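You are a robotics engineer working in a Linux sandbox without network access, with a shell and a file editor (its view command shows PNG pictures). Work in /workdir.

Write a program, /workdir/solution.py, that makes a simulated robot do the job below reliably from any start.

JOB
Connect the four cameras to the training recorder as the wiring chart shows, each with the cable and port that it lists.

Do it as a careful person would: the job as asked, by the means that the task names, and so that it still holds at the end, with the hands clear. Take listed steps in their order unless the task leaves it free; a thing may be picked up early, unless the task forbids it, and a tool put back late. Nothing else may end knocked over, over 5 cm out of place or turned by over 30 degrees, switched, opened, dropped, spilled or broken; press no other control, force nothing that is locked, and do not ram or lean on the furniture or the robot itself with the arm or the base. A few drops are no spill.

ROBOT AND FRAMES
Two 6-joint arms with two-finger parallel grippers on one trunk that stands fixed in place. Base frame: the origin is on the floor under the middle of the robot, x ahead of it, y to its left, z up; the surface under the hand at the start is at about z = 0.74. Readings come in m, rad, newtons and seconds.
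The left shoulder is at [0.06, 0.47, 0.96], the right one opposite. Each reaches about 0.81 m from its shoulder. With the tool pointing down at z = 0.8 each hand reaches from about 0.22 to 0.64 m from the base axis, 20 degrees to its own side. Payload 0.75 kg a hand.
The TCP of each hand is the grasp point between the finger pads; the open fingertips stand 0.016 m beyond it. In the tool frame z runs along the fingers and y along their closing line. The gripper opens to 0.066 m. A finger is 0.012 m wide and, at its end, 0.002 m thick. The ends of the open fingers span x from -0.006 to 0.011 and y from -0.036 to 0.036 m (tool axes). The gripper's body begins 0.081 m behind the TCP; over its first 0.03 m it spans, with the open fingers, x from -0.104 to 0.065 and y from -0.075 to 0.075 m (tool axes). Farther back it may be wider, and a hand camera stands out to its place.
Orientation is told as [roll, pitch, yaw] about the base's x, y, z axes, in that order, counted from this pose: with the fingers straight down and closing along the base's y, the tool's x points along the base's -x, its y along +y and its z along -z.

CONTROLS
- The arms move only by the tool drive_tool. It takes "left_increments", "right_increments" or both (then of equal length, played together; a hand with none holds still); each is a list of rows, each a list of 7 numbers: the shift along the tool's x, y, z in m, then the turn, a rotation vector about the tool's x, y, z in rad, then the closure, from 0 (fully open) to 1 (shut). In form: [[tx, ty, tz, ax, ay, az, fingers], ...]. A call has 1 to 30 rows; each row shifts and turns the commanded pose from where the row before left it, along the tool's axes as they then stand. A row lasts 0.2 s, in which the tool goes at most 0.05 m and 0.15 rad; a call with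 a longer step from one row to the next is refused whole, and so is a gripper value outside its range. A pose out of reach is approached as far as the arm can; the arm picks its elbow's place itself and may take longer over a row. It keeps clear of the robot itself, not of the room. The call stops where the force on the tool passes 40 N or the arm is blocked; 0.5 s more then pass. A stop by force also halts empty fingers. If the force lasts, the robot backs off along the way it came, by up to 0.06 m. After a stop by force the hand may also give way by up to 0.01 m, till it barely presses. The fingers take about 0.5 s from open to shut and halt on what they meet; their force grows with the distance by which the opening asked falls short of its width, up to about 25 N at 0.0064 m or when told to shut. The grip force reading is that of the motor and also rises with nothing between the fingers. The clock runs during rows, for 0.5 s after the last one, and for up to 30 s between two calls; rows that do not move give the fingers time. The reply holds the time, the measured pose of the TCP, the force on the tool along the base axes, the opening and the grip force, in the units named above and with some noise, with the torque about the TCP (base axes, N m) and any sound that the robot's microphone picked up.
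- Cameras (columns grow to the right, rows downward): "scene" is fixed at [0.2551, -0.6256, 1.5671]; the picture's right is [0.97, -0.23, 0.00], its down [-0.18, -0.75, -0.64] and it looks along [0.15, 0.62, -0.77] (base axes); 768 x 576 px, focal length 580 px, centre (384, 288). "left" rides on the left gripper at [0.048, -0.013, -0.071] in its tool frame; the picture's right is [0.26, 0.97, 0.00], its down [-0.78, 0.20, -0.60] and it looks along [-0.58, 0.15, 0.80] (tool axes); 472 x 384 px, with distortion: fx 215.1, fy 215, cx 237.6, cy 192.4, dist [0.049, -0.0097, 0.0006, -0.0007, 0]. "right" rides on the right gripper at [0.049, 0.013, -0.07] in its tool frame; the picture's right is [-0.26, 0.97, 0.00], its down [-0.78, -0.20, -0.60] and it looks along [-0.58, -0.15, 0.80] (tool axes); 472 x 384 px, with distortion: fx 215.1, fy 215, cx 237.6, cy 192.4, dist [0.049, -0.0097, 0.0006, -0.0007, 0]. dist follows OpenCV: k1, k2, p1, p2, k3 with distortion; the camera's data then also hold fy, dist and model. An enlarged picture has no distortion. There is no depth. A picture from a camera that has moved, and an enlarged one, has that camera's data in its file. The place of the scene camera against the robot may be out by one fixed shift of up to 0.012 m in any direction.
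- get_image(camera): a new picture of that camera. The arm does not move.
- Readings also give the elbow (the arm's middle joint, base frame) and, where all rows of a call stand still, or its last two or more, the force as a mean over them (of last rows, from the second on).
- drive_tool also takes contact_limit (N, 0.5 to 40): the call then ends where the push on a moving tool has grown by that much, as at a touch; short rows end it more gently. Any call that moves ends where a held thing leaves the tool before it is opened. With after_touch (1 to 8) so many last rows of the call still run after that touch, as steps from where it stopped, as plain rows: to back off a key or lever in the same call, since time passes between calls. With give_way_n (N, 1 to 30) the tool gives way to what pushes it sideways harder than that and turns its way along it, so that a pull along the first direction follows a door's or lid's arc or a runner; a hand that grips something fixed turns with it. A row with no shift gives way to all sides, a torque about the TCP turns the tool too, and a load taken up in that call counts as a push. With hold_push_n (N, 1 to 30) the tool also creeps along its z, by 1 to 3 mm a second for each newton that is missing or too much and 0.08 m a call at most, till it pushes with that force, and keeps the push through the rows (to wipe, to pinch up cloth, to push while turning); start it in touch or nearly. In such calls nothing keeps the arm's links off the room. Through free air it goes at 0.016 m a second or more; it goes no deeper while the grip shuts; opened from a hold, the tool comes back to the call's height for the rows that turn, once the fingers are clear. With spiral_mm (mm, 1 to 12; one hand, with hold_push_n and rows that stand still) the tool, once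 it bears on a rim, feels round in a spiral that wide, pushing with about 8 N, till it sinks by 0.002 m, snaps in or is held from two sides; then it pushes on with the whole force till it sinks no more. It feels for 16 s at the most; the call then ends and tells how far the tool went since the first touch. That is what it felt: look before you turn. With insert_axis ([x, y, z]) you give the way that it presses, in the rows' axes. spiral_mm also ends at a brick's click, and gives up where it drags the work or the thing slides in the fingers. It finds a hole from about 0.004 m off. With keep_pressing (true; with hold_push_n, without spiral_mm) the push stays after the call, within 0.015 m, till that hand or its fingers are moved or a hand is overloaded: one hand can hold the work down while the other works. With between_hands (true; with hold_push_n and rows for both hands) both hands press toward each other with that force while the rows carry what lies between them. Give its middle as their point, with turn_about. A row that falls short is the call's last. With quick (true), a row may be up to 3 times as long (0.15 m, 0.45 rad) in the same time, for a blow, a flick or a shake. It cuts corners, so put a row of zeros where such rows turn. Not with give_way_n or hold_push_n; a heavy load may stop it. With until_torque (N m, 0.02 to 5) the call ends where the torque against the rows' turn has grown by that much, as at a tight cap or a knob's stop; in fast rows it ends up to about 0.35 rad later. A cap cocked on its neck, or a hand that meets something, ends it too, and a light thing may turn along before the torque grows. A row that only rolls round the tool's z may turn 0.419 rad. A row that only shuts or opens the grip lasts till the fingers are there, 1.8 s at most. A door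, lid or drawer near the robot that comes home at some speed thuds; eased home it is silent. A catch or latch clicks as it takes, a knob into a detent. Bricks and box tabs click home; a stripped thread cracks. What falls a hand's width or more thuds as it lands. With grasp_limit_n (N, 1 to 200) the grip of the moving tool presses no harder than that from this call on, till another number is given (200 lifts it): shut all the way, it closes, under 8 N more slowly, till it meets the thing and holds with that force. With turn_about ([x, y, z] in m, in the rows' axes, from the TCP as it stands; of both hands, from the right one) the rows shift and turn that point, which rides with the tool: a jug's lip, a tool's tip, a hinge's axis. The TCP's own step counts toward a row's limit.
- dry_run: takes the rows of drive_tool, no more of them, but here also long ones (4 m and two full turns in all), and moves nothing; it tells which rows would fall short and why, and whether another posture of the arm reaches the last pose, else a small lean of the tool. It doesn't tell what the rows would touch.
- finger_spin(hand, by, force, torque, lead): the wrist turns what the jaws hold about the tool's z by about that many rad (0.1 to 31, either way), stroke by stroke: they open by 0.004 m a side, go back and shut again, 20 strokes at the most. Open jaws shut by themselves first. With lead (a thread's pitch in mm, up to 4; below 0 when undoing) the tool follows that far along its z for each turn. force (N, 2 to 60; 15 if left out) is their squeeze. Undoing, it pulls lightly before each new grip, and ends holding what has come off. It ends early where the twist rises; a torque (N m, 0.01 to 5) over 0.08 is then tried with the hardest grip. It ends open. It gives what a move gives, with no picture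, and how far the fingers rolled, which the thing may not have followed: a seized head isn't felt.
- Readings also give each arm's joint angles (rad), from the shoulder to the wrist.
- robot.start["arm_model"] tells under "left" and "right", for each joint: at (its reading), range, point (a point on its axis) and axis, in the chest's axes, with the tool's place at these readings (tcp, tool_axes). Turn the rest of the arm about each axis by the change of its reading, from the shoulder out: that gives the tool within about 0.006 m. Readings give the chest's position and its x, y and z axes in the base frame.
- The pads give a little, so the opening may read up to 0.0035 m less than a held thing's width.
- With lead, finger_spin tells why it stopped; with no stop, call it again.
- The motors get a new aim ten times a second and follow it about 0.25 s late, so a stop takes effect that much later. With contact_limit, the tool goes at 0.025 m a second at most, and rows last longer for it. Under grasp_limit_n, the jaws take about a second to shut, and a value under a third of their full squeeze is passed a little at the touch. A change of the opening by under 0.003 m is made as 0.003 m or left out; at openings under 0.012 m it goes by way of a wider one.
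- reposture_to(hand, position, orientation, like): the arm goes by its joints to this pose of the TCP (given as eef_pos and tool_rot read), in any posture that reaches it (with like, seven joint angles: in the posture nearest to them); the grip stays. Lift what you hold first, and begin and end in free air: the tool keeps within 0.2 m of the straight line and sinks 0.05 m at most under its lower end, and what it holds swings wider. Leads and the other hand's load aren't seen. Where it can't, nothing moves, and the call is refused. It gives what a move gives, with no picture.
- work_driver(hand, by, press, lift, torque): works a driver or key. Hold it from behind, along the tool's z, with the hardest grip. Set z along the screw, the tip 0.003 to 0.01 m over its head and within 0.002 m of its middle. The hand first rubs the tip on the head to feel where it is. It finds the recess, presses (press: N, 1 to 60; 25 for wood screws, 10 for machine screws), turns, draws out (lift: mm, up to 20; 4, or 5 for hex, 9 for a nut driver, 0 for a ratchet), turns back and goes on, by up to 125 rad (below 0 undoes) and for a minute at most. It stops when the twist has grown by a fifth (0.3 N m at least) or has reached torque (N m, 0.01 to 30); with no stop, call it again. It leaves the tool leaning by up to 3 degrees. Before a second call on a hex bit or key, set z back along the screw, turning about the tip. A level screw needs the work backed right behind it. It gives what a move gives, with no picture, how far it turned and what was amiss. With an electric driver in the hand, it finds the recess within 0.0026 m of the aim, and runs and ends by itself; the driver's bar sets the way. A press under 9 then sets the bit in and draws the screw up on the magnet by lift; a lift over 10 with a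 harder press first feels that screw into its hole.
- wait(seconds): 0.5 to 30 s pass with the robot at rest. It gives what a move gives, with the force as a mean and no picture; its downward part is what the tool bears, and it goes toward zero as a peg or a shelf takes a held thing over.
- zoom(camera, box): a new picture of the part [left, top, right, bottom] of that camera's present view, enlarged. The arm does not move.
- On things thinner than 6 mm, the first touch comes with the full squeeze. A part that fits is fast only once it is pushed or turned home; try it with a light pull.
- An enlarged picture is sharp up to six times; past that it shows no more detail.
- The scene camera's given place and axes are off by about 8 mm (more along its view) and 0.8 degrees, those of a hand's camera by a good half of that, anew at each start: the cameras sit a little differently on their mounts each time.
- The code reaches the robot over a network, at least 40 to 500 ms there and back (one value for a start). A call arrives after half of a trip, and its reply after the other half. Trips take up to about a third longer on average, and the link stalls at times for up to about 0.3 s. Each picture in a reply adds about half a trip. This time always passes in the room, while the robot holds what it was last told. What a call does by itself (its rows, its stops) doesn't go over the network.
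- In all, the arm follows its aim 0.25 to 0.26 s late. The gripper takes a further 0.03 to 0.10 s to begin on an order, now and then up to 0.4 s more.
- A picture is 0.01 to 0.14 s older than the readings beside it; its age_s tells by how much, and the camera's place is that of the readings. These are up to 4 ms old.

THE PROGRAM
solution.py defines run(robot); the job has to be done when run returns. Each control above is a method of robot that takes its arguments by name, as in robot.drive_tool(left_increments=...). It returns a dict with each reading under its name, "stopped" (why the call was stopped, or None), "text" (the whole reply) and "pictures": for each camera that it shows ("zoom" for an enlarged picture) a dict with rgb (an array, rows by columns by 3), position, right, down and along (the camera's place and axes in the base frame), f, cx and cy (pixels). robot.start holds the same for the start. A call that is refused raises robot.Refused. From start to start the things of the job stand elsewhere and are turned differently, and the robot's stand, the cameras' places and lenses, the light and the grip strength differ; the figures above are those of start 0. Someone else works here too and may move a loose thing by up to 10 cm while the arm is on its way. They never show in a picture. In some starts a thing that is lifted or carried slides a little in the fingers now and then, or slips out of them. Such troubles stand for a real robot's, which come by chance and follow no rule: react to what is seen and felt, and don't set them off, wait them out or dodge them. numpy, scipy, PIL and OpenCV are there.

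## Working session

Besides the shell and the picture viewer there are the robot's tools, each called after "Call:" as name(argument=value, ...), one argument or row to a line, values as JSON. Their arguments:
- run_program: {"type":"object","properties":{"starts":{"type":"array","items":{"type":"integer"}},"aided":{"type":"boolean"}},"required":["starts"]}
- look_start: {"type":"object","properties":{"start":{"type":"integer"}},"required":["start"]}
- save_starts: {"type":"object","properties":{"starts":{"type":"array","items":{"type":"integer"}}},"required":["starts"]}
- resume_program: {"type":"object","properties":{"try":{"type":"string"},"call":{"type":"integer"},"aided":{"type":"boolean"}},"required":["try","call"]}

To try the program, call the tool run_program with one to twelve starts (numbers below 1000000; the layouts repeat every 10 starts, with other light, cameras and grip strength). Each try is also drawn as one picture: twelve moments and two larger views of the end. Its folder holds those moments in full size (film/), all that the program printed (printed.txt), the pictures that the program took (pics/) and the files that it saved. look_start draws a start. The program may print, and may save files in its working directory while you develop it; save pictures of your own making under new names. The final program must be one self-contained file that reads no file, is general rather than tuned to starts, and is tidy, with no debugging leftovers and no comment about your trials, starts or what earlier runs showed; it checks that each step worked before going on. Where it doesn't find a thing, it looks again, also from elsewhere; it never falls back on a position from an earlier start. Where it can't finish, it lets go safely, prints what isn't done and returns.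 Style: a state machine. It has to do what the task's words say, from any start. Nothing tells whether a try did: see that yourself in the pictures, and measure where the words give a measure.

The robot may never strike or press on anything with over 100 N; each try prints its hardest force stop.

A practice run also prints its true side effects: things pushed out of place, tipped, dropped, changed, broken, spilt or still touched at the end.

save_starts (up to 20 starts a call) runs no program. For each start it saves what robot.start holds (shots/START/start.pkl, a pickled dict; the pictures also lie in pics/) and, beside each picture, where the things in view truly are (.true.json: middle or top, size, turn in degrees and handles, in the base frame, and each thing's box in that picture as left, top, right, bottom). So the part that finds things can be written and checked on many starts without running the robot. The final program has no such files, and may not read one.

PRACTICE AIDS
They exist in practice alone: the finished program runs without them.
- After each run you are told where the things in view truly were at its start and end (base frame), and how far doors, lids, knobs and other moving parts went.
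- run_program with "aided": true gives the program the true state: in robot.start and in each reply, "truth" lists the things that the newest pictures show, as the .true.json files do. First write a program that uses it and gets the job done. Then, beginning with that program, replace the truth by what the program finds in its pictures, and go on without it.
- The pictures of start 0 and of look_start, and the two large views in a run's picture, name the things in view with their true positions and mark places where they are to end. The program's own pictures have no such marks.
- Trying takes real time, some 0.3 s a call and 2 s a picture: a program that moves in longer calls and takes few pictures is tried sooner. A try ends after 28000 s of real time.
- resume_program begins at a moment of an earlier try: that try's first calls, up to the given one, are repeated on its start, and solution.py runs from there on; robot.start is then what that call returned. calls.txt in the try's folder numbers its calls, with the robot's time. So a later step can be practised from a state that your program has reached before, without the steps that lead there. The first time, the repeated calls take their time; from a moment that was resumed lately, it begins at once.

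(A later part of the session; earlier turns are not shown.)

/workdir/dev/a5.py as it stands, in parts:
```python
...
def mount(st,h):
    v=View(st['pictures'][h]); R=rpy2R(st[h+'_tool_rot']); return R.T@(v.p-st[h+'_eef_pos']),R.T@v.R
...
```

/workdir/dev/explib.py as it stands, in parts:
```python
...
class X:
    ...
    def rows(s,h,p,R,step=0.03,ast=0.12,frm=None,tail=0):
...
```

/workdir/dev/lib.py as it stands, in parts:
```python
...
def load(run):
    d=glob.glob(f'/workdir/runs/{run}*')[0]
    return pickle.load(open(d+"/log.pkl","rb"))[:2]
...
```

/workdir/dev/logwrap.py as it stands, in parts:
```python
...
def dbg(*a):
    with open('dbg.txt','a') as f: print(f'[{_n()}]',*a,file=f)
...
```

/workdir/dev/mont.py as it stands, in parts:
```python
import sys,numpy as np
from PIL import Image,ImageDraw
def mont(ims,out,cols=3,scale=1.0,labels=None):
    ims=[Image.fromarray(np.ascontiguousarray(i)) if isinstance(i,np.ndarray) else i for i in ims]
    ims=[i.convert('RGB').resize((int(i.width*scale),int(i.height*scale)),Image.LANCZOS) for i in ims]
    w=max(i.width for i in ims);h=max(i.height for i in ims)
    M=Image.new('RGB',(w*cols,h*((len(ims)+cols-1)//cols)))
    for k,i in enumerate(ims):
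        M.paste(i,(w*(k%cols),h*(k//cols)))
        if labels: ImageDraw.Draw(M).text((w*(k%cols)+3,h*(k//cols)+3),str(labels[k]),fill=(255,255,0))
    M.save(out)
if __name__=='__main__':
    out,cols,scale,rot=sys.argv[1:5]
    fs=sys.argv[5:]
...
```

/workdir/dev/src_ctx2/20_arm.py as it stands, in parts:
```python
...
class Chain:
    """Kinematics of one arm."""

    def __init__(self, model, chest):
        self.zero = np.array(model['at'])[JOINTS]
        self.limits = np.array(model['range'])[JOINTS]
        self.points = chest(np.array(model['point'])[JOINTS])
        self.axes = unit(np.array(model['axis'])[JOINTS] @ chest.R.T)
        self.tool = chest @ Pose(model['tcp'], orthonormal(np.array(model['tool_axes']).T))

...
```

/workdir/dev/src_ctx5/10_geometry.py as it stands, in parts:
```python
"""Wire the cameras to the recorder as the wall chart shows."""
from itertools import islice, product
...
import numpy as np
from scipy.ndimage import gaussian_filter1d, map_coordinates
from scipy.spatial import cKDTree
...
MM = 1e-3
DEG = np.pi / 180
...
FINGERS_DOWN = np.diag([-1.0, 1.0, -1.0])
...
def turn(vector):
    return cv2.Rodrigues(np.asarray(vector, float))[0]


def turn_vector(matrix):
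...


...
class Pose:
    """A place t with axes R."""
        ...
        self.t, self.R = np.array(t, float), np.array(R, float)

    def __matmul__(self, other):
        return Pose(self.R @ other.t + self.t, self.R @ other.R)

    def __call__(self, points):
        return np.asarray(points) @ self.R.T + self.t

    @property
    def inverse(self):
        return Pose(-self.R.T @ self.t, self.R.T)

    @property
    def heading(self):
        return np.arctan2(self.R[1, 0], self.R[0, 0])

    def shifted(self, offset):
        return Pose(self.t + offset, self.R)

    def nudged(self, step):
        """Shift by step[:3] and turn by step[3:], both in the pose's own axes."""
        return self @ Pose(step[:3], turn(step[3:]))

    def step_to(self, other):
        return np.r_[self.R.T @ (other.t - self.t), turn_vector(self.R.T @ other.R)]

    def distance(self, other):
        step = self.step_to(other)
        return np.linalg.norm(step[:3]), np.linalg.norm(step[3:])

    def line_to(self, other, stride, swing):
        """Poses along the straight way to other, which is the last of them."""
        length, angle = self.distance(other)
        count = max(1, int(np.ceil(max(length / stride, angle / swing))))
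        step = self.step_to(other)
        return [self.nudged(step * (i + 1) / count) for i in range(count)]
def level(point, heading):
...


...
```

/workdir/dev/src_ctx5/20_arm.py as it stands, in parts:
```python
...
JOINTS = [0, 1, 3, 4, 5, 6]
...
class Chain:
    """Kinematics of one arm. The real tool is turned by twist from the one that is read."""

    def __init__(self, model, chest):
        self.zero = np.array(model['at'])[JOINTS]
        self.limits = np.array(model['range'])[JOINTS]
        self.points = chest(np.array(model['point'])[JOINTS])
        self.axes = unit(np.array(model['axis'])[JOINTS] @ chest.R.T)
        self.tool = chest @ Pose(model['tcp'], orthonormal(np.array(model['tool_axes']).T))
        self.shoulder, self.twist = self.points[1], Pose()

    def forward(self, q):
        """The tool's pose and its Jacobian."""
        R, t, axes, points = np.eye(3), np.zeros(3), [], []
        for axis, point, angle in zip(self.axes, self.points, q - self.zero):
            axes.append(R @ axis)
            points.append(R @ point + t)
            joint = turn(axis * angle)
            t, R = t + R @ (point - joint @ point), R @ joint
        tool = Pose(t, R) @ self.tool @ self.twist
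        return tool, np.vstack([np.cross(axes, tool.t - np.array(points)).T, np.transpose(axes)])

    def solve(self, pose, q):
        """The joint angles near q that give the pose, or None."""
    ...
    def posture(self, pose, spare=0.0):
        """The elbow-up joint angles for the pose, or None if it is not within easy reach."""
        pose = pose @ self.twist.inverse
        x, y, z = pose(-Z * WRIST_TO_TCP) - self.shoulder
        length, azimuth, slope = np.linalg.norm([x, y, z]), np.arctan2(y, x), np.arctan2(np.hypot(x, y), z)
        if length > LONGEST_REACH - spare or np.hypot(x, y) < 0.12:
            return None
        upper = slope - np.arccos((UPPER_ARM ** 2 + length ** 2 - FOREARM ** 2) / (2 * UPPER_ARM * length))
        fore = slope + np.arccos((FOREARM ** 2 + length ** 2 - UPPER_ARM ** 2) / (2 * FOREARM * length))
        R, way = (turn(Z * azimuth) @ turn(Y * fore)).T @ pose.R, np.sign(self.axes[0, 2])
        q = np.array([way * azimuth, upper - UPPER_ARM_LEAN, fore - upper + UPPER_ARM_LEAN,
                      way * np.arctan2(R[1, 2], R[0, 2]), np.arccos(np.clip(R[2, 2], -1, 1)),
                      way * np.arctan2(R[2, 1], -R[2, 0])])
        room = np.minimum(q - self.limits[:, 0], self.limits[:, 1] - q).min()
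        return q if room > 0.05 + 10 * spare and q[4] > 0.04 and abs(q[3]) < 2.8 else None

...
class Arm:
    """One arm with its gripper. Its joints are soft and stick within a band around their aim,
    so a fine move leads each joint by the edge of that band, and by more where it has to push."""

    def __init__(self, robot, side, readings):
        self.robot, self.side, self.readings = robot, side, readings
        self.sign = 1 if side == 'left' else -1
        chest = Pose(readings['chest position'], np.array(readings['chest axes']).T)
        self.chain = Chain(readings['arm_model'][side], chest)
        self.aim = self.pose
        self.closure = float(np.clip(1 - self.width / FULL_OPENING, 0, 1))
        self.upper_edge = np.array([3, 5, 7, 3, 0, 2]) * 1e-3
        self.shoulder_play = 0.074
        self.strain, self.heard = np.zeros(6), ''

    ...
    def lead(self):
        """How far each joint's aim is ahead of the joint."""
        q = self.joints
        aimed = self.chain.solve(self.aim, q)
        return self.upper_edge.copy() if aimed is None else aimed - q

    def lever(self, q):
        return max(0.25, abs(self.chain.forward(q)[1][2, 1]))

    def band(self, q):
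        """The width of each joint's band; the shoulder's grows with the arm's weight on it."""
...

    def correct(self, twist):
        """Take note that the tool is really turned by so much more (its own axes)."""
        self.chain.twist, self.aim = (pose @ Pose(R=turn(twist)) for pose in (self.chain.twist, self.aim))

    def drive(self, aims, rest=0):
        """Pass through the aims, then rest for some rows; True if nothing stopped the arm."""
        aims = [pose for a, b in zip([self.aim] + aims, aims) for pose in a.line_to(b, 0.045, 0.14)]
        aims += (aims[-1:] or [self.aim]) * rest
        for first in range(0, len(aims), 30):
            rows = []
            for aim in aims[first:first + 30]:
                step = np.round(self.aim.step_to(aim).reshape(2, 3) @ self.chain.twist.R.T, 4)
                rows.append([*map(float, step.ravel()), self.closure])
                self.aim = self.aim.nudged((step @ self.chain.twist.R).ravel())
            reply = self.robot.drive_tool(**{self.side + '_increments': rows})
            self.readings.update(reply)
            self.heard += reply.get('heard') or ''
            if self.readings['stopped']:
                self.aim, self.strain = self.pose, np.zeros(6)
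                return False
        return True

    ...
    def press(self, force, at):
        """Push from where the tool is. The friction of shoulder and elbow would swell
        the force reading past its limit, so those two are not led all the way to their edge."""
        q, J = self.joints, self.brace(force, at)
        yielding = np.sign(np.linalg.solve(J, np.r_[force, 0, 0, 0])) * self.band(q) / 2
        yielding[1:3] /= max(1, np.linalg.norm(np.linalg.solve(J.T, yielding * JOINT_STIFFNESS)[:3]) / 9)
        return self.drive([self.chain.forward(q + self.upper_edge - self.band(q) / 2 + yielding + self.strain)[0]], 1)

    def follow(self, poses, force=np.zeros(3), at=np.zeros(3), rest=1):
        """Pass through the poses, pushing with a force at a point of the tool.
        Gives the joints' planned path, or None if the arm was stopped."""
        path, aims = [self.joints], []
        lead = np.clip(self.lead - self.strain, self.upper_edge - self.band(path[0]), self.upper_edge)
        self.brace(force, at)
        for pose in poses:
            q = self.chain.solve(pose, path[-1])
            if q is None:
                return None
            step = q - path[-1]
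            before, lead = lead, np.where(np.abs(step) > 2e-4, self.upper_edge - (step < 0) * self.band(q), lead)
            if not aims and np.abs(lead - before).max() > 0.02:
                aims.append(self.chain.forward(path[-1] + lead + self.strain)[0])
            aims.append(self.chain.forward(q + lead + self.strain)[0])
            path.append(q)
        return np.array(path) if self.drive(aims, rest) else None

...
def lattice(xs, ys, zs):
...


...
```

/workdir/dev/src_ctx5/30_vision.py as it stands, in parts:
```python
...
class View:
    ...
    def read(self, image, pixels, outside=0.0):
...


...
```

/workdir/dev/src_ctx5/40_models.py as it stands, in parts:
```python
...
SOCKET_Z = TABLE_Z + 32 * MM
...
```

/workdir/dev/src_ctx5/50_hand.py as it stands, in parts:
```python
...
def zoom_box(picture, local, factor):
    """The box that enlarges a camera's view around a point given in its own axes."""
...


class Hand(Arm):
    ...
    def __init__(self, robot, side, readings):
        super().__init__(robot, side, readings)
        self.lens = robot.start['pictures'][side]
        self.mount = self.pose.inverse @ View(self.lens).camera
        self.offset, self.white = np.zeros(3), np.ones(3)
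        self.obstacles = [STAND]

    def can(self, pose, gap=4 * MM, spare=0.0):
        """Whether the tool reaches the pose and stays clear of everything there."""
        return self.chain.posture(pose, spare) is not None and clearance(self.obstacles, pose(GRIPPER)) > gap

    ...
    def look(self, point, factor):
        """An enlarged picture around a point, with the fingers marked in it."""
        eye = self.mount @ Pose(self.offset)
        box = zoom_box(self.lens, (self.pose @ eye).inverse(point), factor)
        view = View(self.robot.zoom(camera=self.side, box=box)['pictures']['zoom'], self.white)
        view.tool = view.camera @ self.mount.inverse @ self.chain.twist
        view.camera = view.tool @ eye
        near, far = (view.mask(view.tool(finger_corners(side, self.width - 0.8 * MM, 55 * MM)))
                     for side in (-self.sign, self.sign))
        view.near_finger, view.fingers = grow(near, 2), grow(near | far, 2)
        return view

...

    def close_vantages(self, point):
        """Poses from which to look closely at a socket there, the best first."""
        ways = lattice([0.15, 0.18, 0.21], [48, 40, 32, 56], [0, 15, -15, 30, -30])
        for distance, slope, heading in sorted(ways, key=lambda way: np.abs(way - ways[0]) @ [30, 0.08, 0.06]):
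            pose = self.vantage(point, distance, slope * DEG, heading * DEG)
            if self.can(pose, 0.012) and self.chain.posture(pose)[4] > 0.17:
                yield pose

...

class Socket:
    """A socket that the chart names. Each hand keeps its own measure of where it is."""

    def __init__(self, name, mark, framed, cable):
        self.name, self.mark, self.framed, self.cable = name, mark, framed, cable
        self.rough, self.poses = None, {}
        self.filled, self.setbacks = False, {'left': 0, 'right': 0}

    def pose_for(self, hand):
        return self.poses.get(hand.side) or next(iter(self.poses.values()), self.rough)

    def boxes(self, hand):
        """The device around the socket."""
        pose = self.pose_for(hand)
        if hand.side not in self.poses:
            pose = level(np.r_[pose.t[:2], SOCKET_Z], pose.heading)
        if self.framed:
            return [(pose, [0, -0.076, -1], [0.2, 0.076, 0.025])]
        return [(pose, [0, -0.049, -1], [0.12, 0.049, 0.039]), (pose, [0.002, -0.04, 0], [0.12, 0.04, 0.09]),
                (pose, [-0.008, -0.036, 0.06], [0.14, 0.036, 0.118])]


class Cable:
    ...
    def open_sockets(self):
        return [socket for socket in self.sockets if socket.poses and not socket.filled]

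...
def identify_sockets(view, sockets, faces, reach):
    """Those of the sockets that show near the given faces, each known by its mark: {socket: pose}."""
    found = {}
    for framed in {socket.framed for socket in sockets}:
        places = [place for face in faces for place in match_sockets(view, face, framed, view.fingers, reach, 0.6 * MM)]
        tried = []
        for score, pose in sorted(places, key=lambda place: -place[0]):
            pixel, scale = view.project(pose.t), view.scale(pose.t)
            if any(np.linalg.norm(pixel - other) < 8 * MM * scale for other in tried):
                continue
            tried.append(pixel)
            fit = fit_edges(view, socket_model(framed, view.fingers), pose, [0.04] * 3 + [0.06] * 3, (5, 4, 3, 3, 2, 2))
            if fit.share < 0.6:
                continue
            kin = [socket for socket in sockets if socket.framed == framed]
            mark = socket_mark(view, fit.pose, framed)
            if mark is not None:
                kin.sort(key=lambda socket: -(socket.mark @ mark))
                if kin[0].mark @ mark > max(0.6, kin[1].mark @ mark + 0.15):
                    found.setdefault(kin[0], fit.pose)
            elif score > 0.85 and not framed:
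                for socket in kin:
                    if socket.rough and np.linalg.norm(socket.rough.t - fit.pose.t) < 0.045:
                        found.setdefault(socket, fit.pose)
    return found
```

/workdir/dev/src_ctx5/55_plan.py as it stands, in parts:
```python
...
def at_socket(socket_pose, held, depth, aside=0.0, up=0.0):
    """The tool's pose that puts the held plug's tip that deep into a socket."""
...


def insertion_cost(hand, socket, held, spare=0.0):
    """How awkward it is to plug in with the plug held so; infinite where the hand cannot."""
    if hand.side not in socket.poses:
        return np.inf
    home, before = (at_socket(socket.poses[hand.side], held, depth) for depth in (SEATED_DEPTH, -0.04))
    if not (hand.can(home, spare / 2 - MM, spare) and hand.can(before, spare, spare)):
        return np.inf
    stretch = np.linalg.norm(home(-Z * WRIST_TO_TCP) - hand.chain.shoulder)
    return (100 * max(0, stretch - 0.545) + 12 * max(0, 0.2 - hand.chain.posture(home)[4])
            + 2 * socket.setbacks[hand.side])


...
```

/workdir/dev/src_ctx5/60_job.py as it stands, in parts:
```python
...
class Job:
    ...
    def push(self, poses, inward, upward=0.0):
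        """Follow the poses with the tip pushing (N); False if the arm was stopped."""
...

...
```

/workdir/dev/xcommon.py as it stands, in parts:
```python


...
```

```bash
cd /workdir && python3 - <<'E'
import re
def sub(f,a,b,n=1):
    s=open(f).read(); assert s.count(a)>=1,(f,a); 
    if n==1: assert s.count(a)==1,(f,a,s.count(a))
    open(f,'w').write(s.replace(a,b))
f='src/20_arm.py'
sub(f,'''"""Kinematics of one arm. The real tool is turned by twist from the one that is read."""''','''"""Kinematics of one arm."""''')
sub(f,"self.shoulder, self.twist = self.points[1], Pose()","self.shoulder = self.points[1]")
sub(f," @ self.tool @ self.twist"," @ self.tool")
sub(f,"        pose = pose @ self.twist.inverse\n","")
sub(f,'''    so a fine move leads each joint by the edge of that band, and by more where it has to push."""''','''    so a fine move leads each joint by the edge of that band, and by more where it has to push.
    The joints really stand at their readings plus bias; the aim is told in terms of the readings."""''')
sub(f,"        self.aim = self.pose\n        self.closure","        self.aim, self.bias = self.read_pose, np.zeros(6)\n        self.closure")
s=open(f).read()
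a=s.index("    @property\n    def pose(self):"); b=s.index("    @property\n    def width")
s=s[:a]+'''    @property
    def read_pose(self):
        R = Rotation.from_euler('xyz', self.readings[self.side + '_tool_rot']).as_matrix()
        return Pose(self.readings[self.side + '_eef_pos'], R @ FINGERS_DOWN)

    def angles_for(self, read_pose):
        """The joints' readings that go with a pose near the present one."""
        rough = np.array(self.readings[self.side + '_joint angles'])[JOINTS]
        fine = self.chain.solve(read_pose, rough)
        return rough if fine is None else fine

    @property
    def joints(self):
        return self.angles_for(self.read_pose) + self.bias

    @property
    def pose(self):
        return self.chain.forward(self.joints)[0]

'''+s[b:]
a=s.index("        q = self.joints\n        aimed"); b=s.index("    def lever")
s=s[:a]+"        return self.angles_for(self.aim) - self.angles_for(self.read_pose)\n\n"+s[b:]
a=s.index("    def correct"); b=s.index("    def drive")
s=s[:a]+'''    def aim_for(self, q):
        return self.chain.forward(q - self.bias + self.strain)[0]

'''+s[b:]
open(f,'w').write(s)
sub(f,'''                step = np.round(self.aim.step_to(aim).reshape(2, 3) @ self.chain.twist.R.T, 4)
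                rows.append([*map(float, step.ravel()), self.closure])
                self.aim = self.aim.nudged((step @ self.chain.twist.R).ravel())''','''                step = np.round(self.aim.step_to(aim), 4)
                rows.append([*map(float, step), self.closure])
                self.aim = self.aim.nudged(step)''')
sub(f,"self.aim, self.strain = self.pose, np.zeros(6)","self.aim, self.strain = self.read_pose, np.zeros(6)")
sub(f,"self.chain.forward(q + self.upper_edge - self.band(q) / 2 + yielding + self.strain)[0]","self.aim_for(q + self.upper_edge - self.band(q) / 2 + yielding)")
sub(f,"self.chain.forward(path[-1] + lead + self.strain)[0]","self.aim_for(path[-1] + lead)")
sub(f,"self.chain.forward(q + lead + self.strain)[0]","self.aim_for(q + lead)")

f='src/50_hand.py'
sub(f,"        self.offset, self.white = np.zeros(3), np.ones(3)\n","        self.offset, self.tilt, self.white = np.zeros(3), np.zeros(3), np.ones(3)\n")
sub(f,'''    def can(self, pose,''','''    @property
    def eye(self):
        """Where the camera really is on the tool."""
        return Pose(R=turn(self.tilt)) @ self.mount @ Pose(self.offset)

    def can(self, pose,''')
sub(f,'''        eye = self.mount @ Pose(self.offset)
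        box = zoom_box(self.lens, (self.pose @ eye).inverse(point), factor)''','''        box = zoom_box(self.lens, (self.pose @ self.eye).inverse(point), factor)''')
sub(f,'''        view.tool = view.camera @ self.mount.inverse @ self.chain.twist
        view.camera = view.tool @ eye
''','''        view.angles = self.angles_for(view.camera @ self.mount.inverse)
        view.tool = self.chain.forward(view.angles + self.bias)[0]
        view.camera = view.tool @ self.eye
''')
sub(f,'''    def close_vantages(self, point):
        """Poses from which to look closely at a socket there, the best first."""
        ways = lattice([0.15, 0.18, 0.21], [48, 40, 32, 56], [0, 15, -15, 30, -30])
        for distance, slope, heading in sorted(ways, key=lambda way: np.abs(way - ways[0]) @ [30, 0.08, 0.06]):''','''    def close_vantages(self, point, wish=0):
        """Poses from which to look closely at a socket there, first those that face the wished way (degrees)."""
        ways = lattice([0.15, 0.18, 0.21], [48, 40, 32, 56], [0, 15, -15, 30, -30])
        for distance, slope, heading in sorted(ways, key=lambda way: np.abs(way - [0.15, 48, wish]) @ [30, 0.08, 0.08]):''')
s=open(f).read()
a=s.index("class Socket:"); b=s.index("        if self.framed:\n            return [(pose")
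s=s[:a]+'''class Socket:
    """A socket that the chart names."""

    def __init__(self, name, mark, framed, cable):
        self.name, self.mark, self.framed, self.cable = name, mark, framed, cable
        self.pose, self.measured = None, False
        self.filled, self.setbacks = False, {'left': 0, 'right': 0}

    @property
    def boxes(self):
        """The device around the socket."""
        pose = level(np.r_[self.pose.t[:2], SOCKET_Z], self.pose.heading)
'''+s[b:]
s=s.replace("if socket.poses and not socket.filled","if socket.measured and not socket.filled")
s=s.replace("if socket.rough and np.linalg.norm(socket.rough.t - fit.pose.t) < 0.045","if socket.pose and np.linalg.norm(socket.pose.t - fit.pose.t) < 0.045")
s=s.rstrip('\n')+'''


class Sight:
    """A socket's pose as a hand's camera saw it, and how far off (m, rad) that is likely to be."""

    def __init__(self, hand, view, socket, pose, shift, angle):
        self.hand, self.angles, self.socket, self.seen = hand, view.angles, socket, view.camera.inverse @ pose
        self.doubt = np.repeat([shift, angle], 3)

    @property
    def pose(self):
        return self.hand.chain.forward(self.angles + self.hand.bias)[0] @ self.hand.eye @ self.seen


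def reconcile(hands, sights):
    """Find the joints' bias, the cameras' tilt and the sockets' poses that explain the sights best,
    given that all sockets are level, at one height, and face much the same way."""
    sockets = list(dict.fromkeys(sight.socket for sight in sights))
    count, first = len(sockets), 9 * len(hands)
    values = np.concatenate([np.r_[hand.bias, hand.tilt] for hand in hands]
                            + [np.r_[socket.pose.t[:2], socket.pose.heading] for socket in sockets])
    prior = block_diag(np.diag(np.tile([1 / 2.5] * 6 + [1 / 0.5] * 3, len(hands))),
                       np.kron(np.eye(count) - 1 / count, [0, 0, 1 / 0.7])) / DEG
    for tolerance in (1000, 20, 6, 3, 2, 2):
        slopes, misses = [prior], [prior @ values]
        for sight in sights:
            h, s = 9 * hands.index(sight.hand), first + 3 * sockets.index(sight.socket)
            tool, J = sight.hand.chain.forward(sight.angles + sight.hand.bias)
            seen, slope = tool @ sight.hand.eye @ sight.seen, np.zeros((6, len(values)))
            slope[:, h:h + 6], slope[3:, h + 6:h + 9], slope[[0, 1, 5], [s, s + 1, s + 2]] = J, tool.R, -1
            slope[:3, h:h + 9] += np.cross(slope[3:, h:h + 9].T, seen.t - tool.t).T
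            miss = np.r_[seen.t - [*values[s:s + 2], SOCKET_Z], turn_vector(seen.R @ turn(-Z * values[s + 2]))]
            weight = 1 / np.hypot(sight.doubt, miss / tolerance)
            slopes.append(slope * weight[:, None])
            misses.append(miss * weight)
        values = values - np.linalg.lstsq(np.vstack(slopes), np.concatenate(misses), rcond=None)[0]
        for hand, errors in zip(hands, values[:first].reshape(-1, 9)):
            hand.bias, hand.tilt = errors[:6], errors[6:]
    for socket, (x, y, heading) in zip(sockets, values[first:].reshape(-1, 3)):
        socket.pose, socket.measured = level([x, y, SOCKET_Z], heading), True
    dbg('reconciled', len(sights), 'rms', round(float(np.sqrt(np.mean(np.square(misses[1:])))), 2), 'last', np.round(miss / np.repeat([MM, DEG], 3), 1), np.round(np.r_[sight.hand.bias, sight.hand.tilt] / DEG, 1))  #D


'''
open(f,'w').write(s)
sub('src/10_geometry.py',"from scipy.ndimage","from scipy.linalg import block_diag\nfrom scipy.ndimage")

f='src/55_plan.py'
s=open(f).read().lstrip('\n'); open(f,'w').write(s)
sub(f,'''    if hand.side not in socket.poses:
        return np.inf
    home, before = (at_socket(socket.poses[hand.side], held''','''    home, before = (at_socket(socket.pose, held''')
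E
grep -n "pose_for\|\.poses\|\.rough\|correct(" src/*.py | cut -c1-170
```

```text
src/55_plan.py:83:            pose = socket.pose_for(hand)
src/55_plan.py:95:    pose = socket.poses.get(hand.side)
src/55_plan.py:120:            self.cost += 5 * (mate_on_left != (other.pose_for(hand).t[1] > socket.pose_for(hand).t[1]))
src/60_job.py:41:            hand.obstacles = [STAND] + [box for s in self.sockets if s.rough for box in s.boxes(hand)]
src/60_job.py:134:                    hand.correct(-Z * np.median(slants))
src/60_job.py:152:                    socket.rough = socket.rough or pose
src/60_job.py:153:            if all(socket.rough for socket in self.sockets):
src/60_job.py:161:            sockets = [s for s in self.sockets if s.rough and s.rough.t[1] * hand.sign > -0.1]
src/60_job.py:162:            for socket in sorted(sockets, key=lambda s: -s.rough.t[1] * hand.sign):
src/60_job.py:163:                guess = socket.pose_for(hand)
src/60_job.py:165:                    if hand.side in socket.poses and socket.framed or not self.use(hand).go(pose):
src/60_job.py:171:                        other.rough, other.poses[hand.side] = other.rough or place, place
src/60_job.py:186:        middle = np.mean([socket.rough.t[0] for socket in self.sockets if socket.rough]) - 0.17
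src/60_job.py:326:        self.target = self.pick.socket.poses[hand.side]
src/60_job.py:398:        socket.filled, socket.cable.relays, socket.poses[hand.side] = True, 0, self.target
src/60_job.py:408:        for socket in sorted(unchecked, key=lambda s: -s.rough.t[1] * self.hand.sign):
src/60_job.py:409:            hand = max((h for h in self.hands if h.side in socket.poses), key=lambda h: h.sign * socket.rough.t[1])
src/60_job.py:410:            for pose in islice(hand.close_vantages(socket.poses[hand.side].t), 0, 12, 3):
src/60_job.py:413:                    view = hand.look(socket.poses[hand.side](BOOT_MIDDLE), 2.0)
src/60_job.py:414:                    shot(view, 'inspect', socket.poses[hand.side])  #D
```

```bash
cd /workdir && cat > dev/k1.py <<'E'
exec(open('/workdir/dev/lib.py').read())
rows=[]
for run in ('028_start0','028_start15','027_start15'):
    start,log=load(run); rd=dict(start)
    class Rb: pass
    rb=Rb(); rb.start=start
    H={s:Arm(rb,s,rd) for s in('left','right')}
    for e in log:
        if e[0]!='drive_tool': continue
        side=next(iter(e[2]))[:-11]; h=H[side]
        for r in e[2][side+'_increments']: h.aim=h.aim.nudged(np.array(r[:6]))
        rd.update(e[3])
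        if e[3]['stopped']: h.aim=h.read_pose; continue
        q=h.joints; J=h.chain.forward(q)[1]
        tau=J.T@np.r_[rd[side+'_ft_force'],rd[side+'_moment']]
        if q[4]>0.3: rows.append(np.r_[h.lead,tau,h.lever(q),side=='left',run=='028_start0'])
R=np.array(rows); print(len(R))
from scipy.optimize import least_squares
for sel in (R[:,-1]==1,R[:,-1]==0):
  for j in range(6):
    D=R[sel]; A=np.c_[D[:,j],np.ones(len(D)),D[:,12],D[:,13]]
    s=least_squares(lambda x:A@x+D[:,6+j],np.zeros(4),loss='cauchy',f_scale=[.3,.5,.3,.05,.05,.03][j])
    print(j,np.round(s.x,2).tolist(),'mad',np.round(np.median(np.abs(A@s.x+D[:,6+j])),2),'lead range',np.round(np.percentile(D[:,j],[2,50,98])*1e3))
E
python3 dev/k1.py | head -20
```

```text
1573
0 [52.97, -0.23, 0.37, -0.01] mad 0.4 lead range [-29.   0.  14.]
1 [50.78, -0.02, -0.21, 0.36] mad 1.18 lead range [-49.  -1.  26.]
2 [274.95, 6.24, -14.09, -1.76] mad 1.55 lead range [-29.   1.  24.]
3 [5.89, -0.38, 0.61, 0.05] mad 0.18 lead range [-29.   5.  29.]
4 [10.86, 0.73, -1.78, 0.31] mad 1.38 lead range [-24.   0.  18.]
5 [0.27, 0.01, 0.02, -0.0] mad 0.03 lead range [-27.   0.  19.]
0 [15.66, -0.14, 0.45, -0.16] mad 0.59 lead range [-29.   1.  17.]
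1 [-8.42, -0.37, -1.39, 0.54] mad 1.05 lead range [-67.   5.  27.]
2 [157.11, 2.36, -7.01, -0.65] mad 1.94 lead range [-37.  -8.  29.]
3 [4.56, -0.02, -0.57, 0.15] mad 0.3 lead range [-50.  -8.  28.]
4 [11.24, 1.14, -1.94, -0.49] mad 2.35 lead range [-59.   2.  22.]
5 [0.36, -0.02, 0.04, 0.0] mad 0.03 lead range [-26.   1.  35.]
```

```bash
cd /workdir && cat > dev/k1.py <<'E'
exec(open('/workdir/dev/lib.py').read())
from scipy.optimize import least_squares
for run in ('028_start0','028_start15','027_start15','027_start0'):
    rows=[]
    start,log=load(run); rd=dict(start)
    class Rb: pass
    rb=Rb(); rb.start=start
    H={s:Arm(rb,s,rd) for s in('left','right')}; last=None
    for e in log:
        if e[0]!='drive_tool': continue
        side=next(iter(e[2]))[:-11]; h=H[side]
        for r in e[2][side+'_increments']: h.aim=h.aim.nudged(np.array(r[:6]))
        rd.update(e[3])
        if e[3]['stopped']: h.aim=h.read_pose; last=None; continue
        q=h.joints; J=h.chain.forward(q)[1]
        now=np.r_[h.lead,J.T@np.r_[rd[side+'_ft_force'],rd[side+'_moment']],q]
        if last is not None and q[4]>0.3 and np.abs(now-last)[12:].max()<0.03: rows.append(now-last)
        last=now
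    D=np.array(rows); out=[]
    for j in range(6):
        s=least_squares(lambda x:D[:,j]*x+D[:,6+j],np.zeros(1),loss='cauchy',f_scale=[.3,.5,.3,.05,.05,.03][j])
        out.append((round(s.x[0]),round(np.median(np.abs(D[:,j]*s.x+D[:,6+j])),2),round(np.median(np.abs(D[:,6+j])),2)))
    print(run,len(D),np.array(out).T.tolist())
E
python3 dev/k1.py | head -20
```

```text
028_start0 182 [[118.0, 106.0, 34.0, 4.0, 7.0, 1.0], [0.32, 0.89, 1.31, 0.11, 0.57, 0.04], [0.4, 1.01, 1.3, 0.12, 0.56, 0.04]]
028_start15 196 [[109.0, 66.0, 315.0, 3.0, 37.0, 1.0], [0.39, 0.91, 1.21, 0.19, 0.78, 0.06], [0.43, 1.0, 1.54, 0.19, 0.8, 0.06]]
027_start15 128 [[122.0, 51.0, 57.0, 11.0, 6.0, 1.0], [0.46, 0.81, 1.58, 0.18, 0.92, 0.05], [0.69, 1.0, 1.75, 0.2, 0.91, 0.05]]
027_start0 375 [[133.0, 36.0, 395.0, 10.0, 9.0, 2.0], [0.45, 0.96, 1.55, 0.19, 0.94, 0.03], [0.54, 1.01, 1.8, 0.19, 0.96, 0.03]]
```

```bash
cd /workdir && for r in 027_start0 027_start15 028_start15; do echo == $r; grep -E "survey (left|right)|## (pick|home|lay)" runs/$r/dbg.txt | sed -E "s/## //; s/  */ /g; s/the //g; s/ cable's//; s/recorder //; s/'//g; s/, 0\.[0-9]+, (0\.[0-9]+), / \1 /g; s/survey (left|right) [-0-9.]+//; s/ypr.*//" | awk 'NR<=1 || /home/ {print; n=2; if (NR>1) print "   prev: " p; next} /pick/ {p=$0} n>0 {print; n--}' | cut -c1-210 | head -18; done; grep -h "tug width" runs/028*/dbg.txt | cut -c1-80 | head -12
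```

```text
== 027_start0
[46]  [(purple 0.259 -0.058, 92), (purple 0.307 -0.055, 92), (orange 0.438 0.104, -96), (orange 0.398 0.086, -92), (green 0.356 -0.053, 88), (red 0.302 0.108, -108), (red 0.258 0.135, -108)]
[48]  [(purple 0.26 -0.054, 96), (purple 0.31 -0.052, 92), (green 0.359 -0.048, 88), (green 0.409 -0.05, 88)]
[49] pick green port right (25, 0, 0) direct [ 0.409 -0.05 ] 88 -10.2
[119] home green camera [13.8 0.4 0.1] face 0.2
   prev: [92] pick green camera left (25, -15, 0) direct [0.34 0.063] 76 -7.7
[124]  [(purple 0.271 -0.056, 92), (purple 0.249 -0.059, 96), (orange 0.399 0.087, -88), (orange 0.438 0.105, -96), (green 0.487 -0.007, 4), (red 0.302 0.109, -108), (red 0.257 0.136, -108)]
[126]  [(purple 0.251 -0.055, 100), (purple 0.274 -0.051, 92)]
[176] home red camera [14.4 1.6 0.6] face 0.9
   prev: [150] pick red camera left (25, 0, 0) direct [0.302 0.109] -108 -7.6
[181]  [(purple 0.272 -0.057, 92), (purple 0.248 -0.059, 100), (orange 0.399 0.105, -88), (orange 0.438 0.103, -96), (green 0.488 -0.008, -4), (red 0.309 0.203, -88)]
[183]  [(purple 0.25 -0.055, 100), (purple 0.273 -0.051, 92)]
[268] home red port [14.6 0. -0.8] face 1.7
   prev: [239] pick red port right (17, 0, 0) direct [ 0.363 -0.064] -72 -16.4
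[273]  [(purple 0.245 -0.038, 96), (purple 0.266 -0.035, 92), (green 0.479 0.031, 4)]
[275]  [(purple 0.267 -0.037, 92), (orange 0.396 0.122, -88), (orange 0.436 0.12, -96), (green 0.462 0.033, 140)]
[325] home purple port [15.1 0.4 -0. ] face 1.4
   prev: [297] pick purple port right (25, 0, 0) direct [ 0.25 -0.061] 100 -5.5
[330]  [(purple 0.272 0.057, 112), (green 0.478 0.031, 4)]
== 027_start15
[44]  [(purple 0.375 -0.071, 76), (orange 0.425 0.089, -96), (orange 0.474 0.083, -96), (green 0.466 -0.024, 80), (green 0.514 -0.027, 92), (red 0.318 0.165, -104)]
[46]  [(purple 0.411 -0.084, 72), (green 0.504 -0.028, 84), (green 0.454 -0.024, 84)]
[47] pick purple port right (40, 0, 0) direct [ 0.411 -0.084] 72 -9.0
[92] home purple port [15.8 1.1 3.4] face 1.9
   prev: [47] pick purple port right (40, 0, 0) direct [ 0.411 -0.084] 72 -9.0
[97]  [(green 0.424 -0.012, 84), (green 0.47 -0.015, 88)]
[99]  [(orange 0.446 0.092, -100), (orange 0.398 0.101, -96), (green 0.482 -0.022, 84), (red 0.291 0.186, -104)]
[253] home orange camera [14.6 2. 0.9] face 1.1
   prev: [227] pick orange camera right (25, 0, 0) direct [ 0.36 -0.13] -96 -8.7
[258]  [(orange 0.501 -0.115, -40), (green 0.49 -0.255, -68)]
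[260]  [(green 0.529 0.084, 0), (red 0.335 0.174, -108)]
[290] home orange port [16. 0.8 2.2] face 1.9
   prev: [260] pick orange port right (25, 15, 0) direct [ 0.501 -0.115] -40 -19.6
[295]  [(green 0.488 -0.25, -64)]
[297]  [(green 0.529 0.084, 0), (red 0.335 0.173, -108)]
[444] home red port [13.9 1.6 -1. ] face 0.5
   prev: [419] pick red port left (32, 0, 0) direct [0.298 0.01 ] -124 -6.9
[449]  [(green 0.555 0.065, 4)]
== 028_start15
[52]  [(purple 0.376 -0.071, 72), (orange 0.474 0.084, -96), (orange 0.424 0.089, -96), (green 0.464 -0.023, 88), (green 0.514 -0.027, 88), (red 0.365 0.153, -104), (red 0.318 0.164, -104)]
[54]  [(purple 0.411 -0.084, 72), (purple 0.364 -0.07, 72), (green 0.504 -0.028, 84), (green 0.454 -0.025, 84)]
[55] pick purple camera right (25, 0, 0) direct [ 0.411 -0.084] 72 -10.3
[189] home purple camera [ 9.9 2.4 -0.9] face 1.3
   prev: [160] pick purple camera right (25, 0, 0) direct [ 0.354 -0.041] 60 -19.2
[193]  [(green 0.472 -0.015, 84), (green 0.423 -0.013, 88)]
[195]  [(orange 0.446 0.091, -100), (orange 0.398 0.1, -100), (green 0.482 -0.022, 84), (green 0.434 -0.019, 84), (red 0.34 0.17, -104), (red 0.292 0.185, -104)]
[457] tug width 0.0 [  3.   -6.5   4.7  22.2  -1.2 -15.4]
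[498] tug width 0.0 [ 9.3  9.3 14.5 -8.   5.7 -9.7]
[542] tug width 0.0039 [ 4.4  1.5  9.2  1.6 -0.2 -6.6]
[585] tug width 0.0 [  5.1   1.2   1.4  -7.7   6.1 -11.7]
[602] tug width 0.0036 [ 3.9  0.8  3.6 -1.   2.2 -4.4]
[627] tug width 0.0 [-0.2 -1.  -2.3 -6.9  1.9 -2.1]
[659] tug width 0.0 [ -2.9   1.3   0.8 -12.7 -10.5   3.4]
[693] tug width 0.0132 [ 5.4 -1.4 10.3 -2.7 -3.   4.1]
[763] tug width 0.0018 [ -0.8   0.7   1.7   9.4 -25.3  -2.9]
[795] tug width 0.0006 [ 6.2 -1.2  2.8  8.4  0.5  4.6]
[814] tug width 0.0018 [ 1.1 -1.9 -0.1  6.1 -9.6  0.6]
[882] tug width 0.0039 [ 3.3 -0.3 -0.4 -1.1 -7.   7.1]
```

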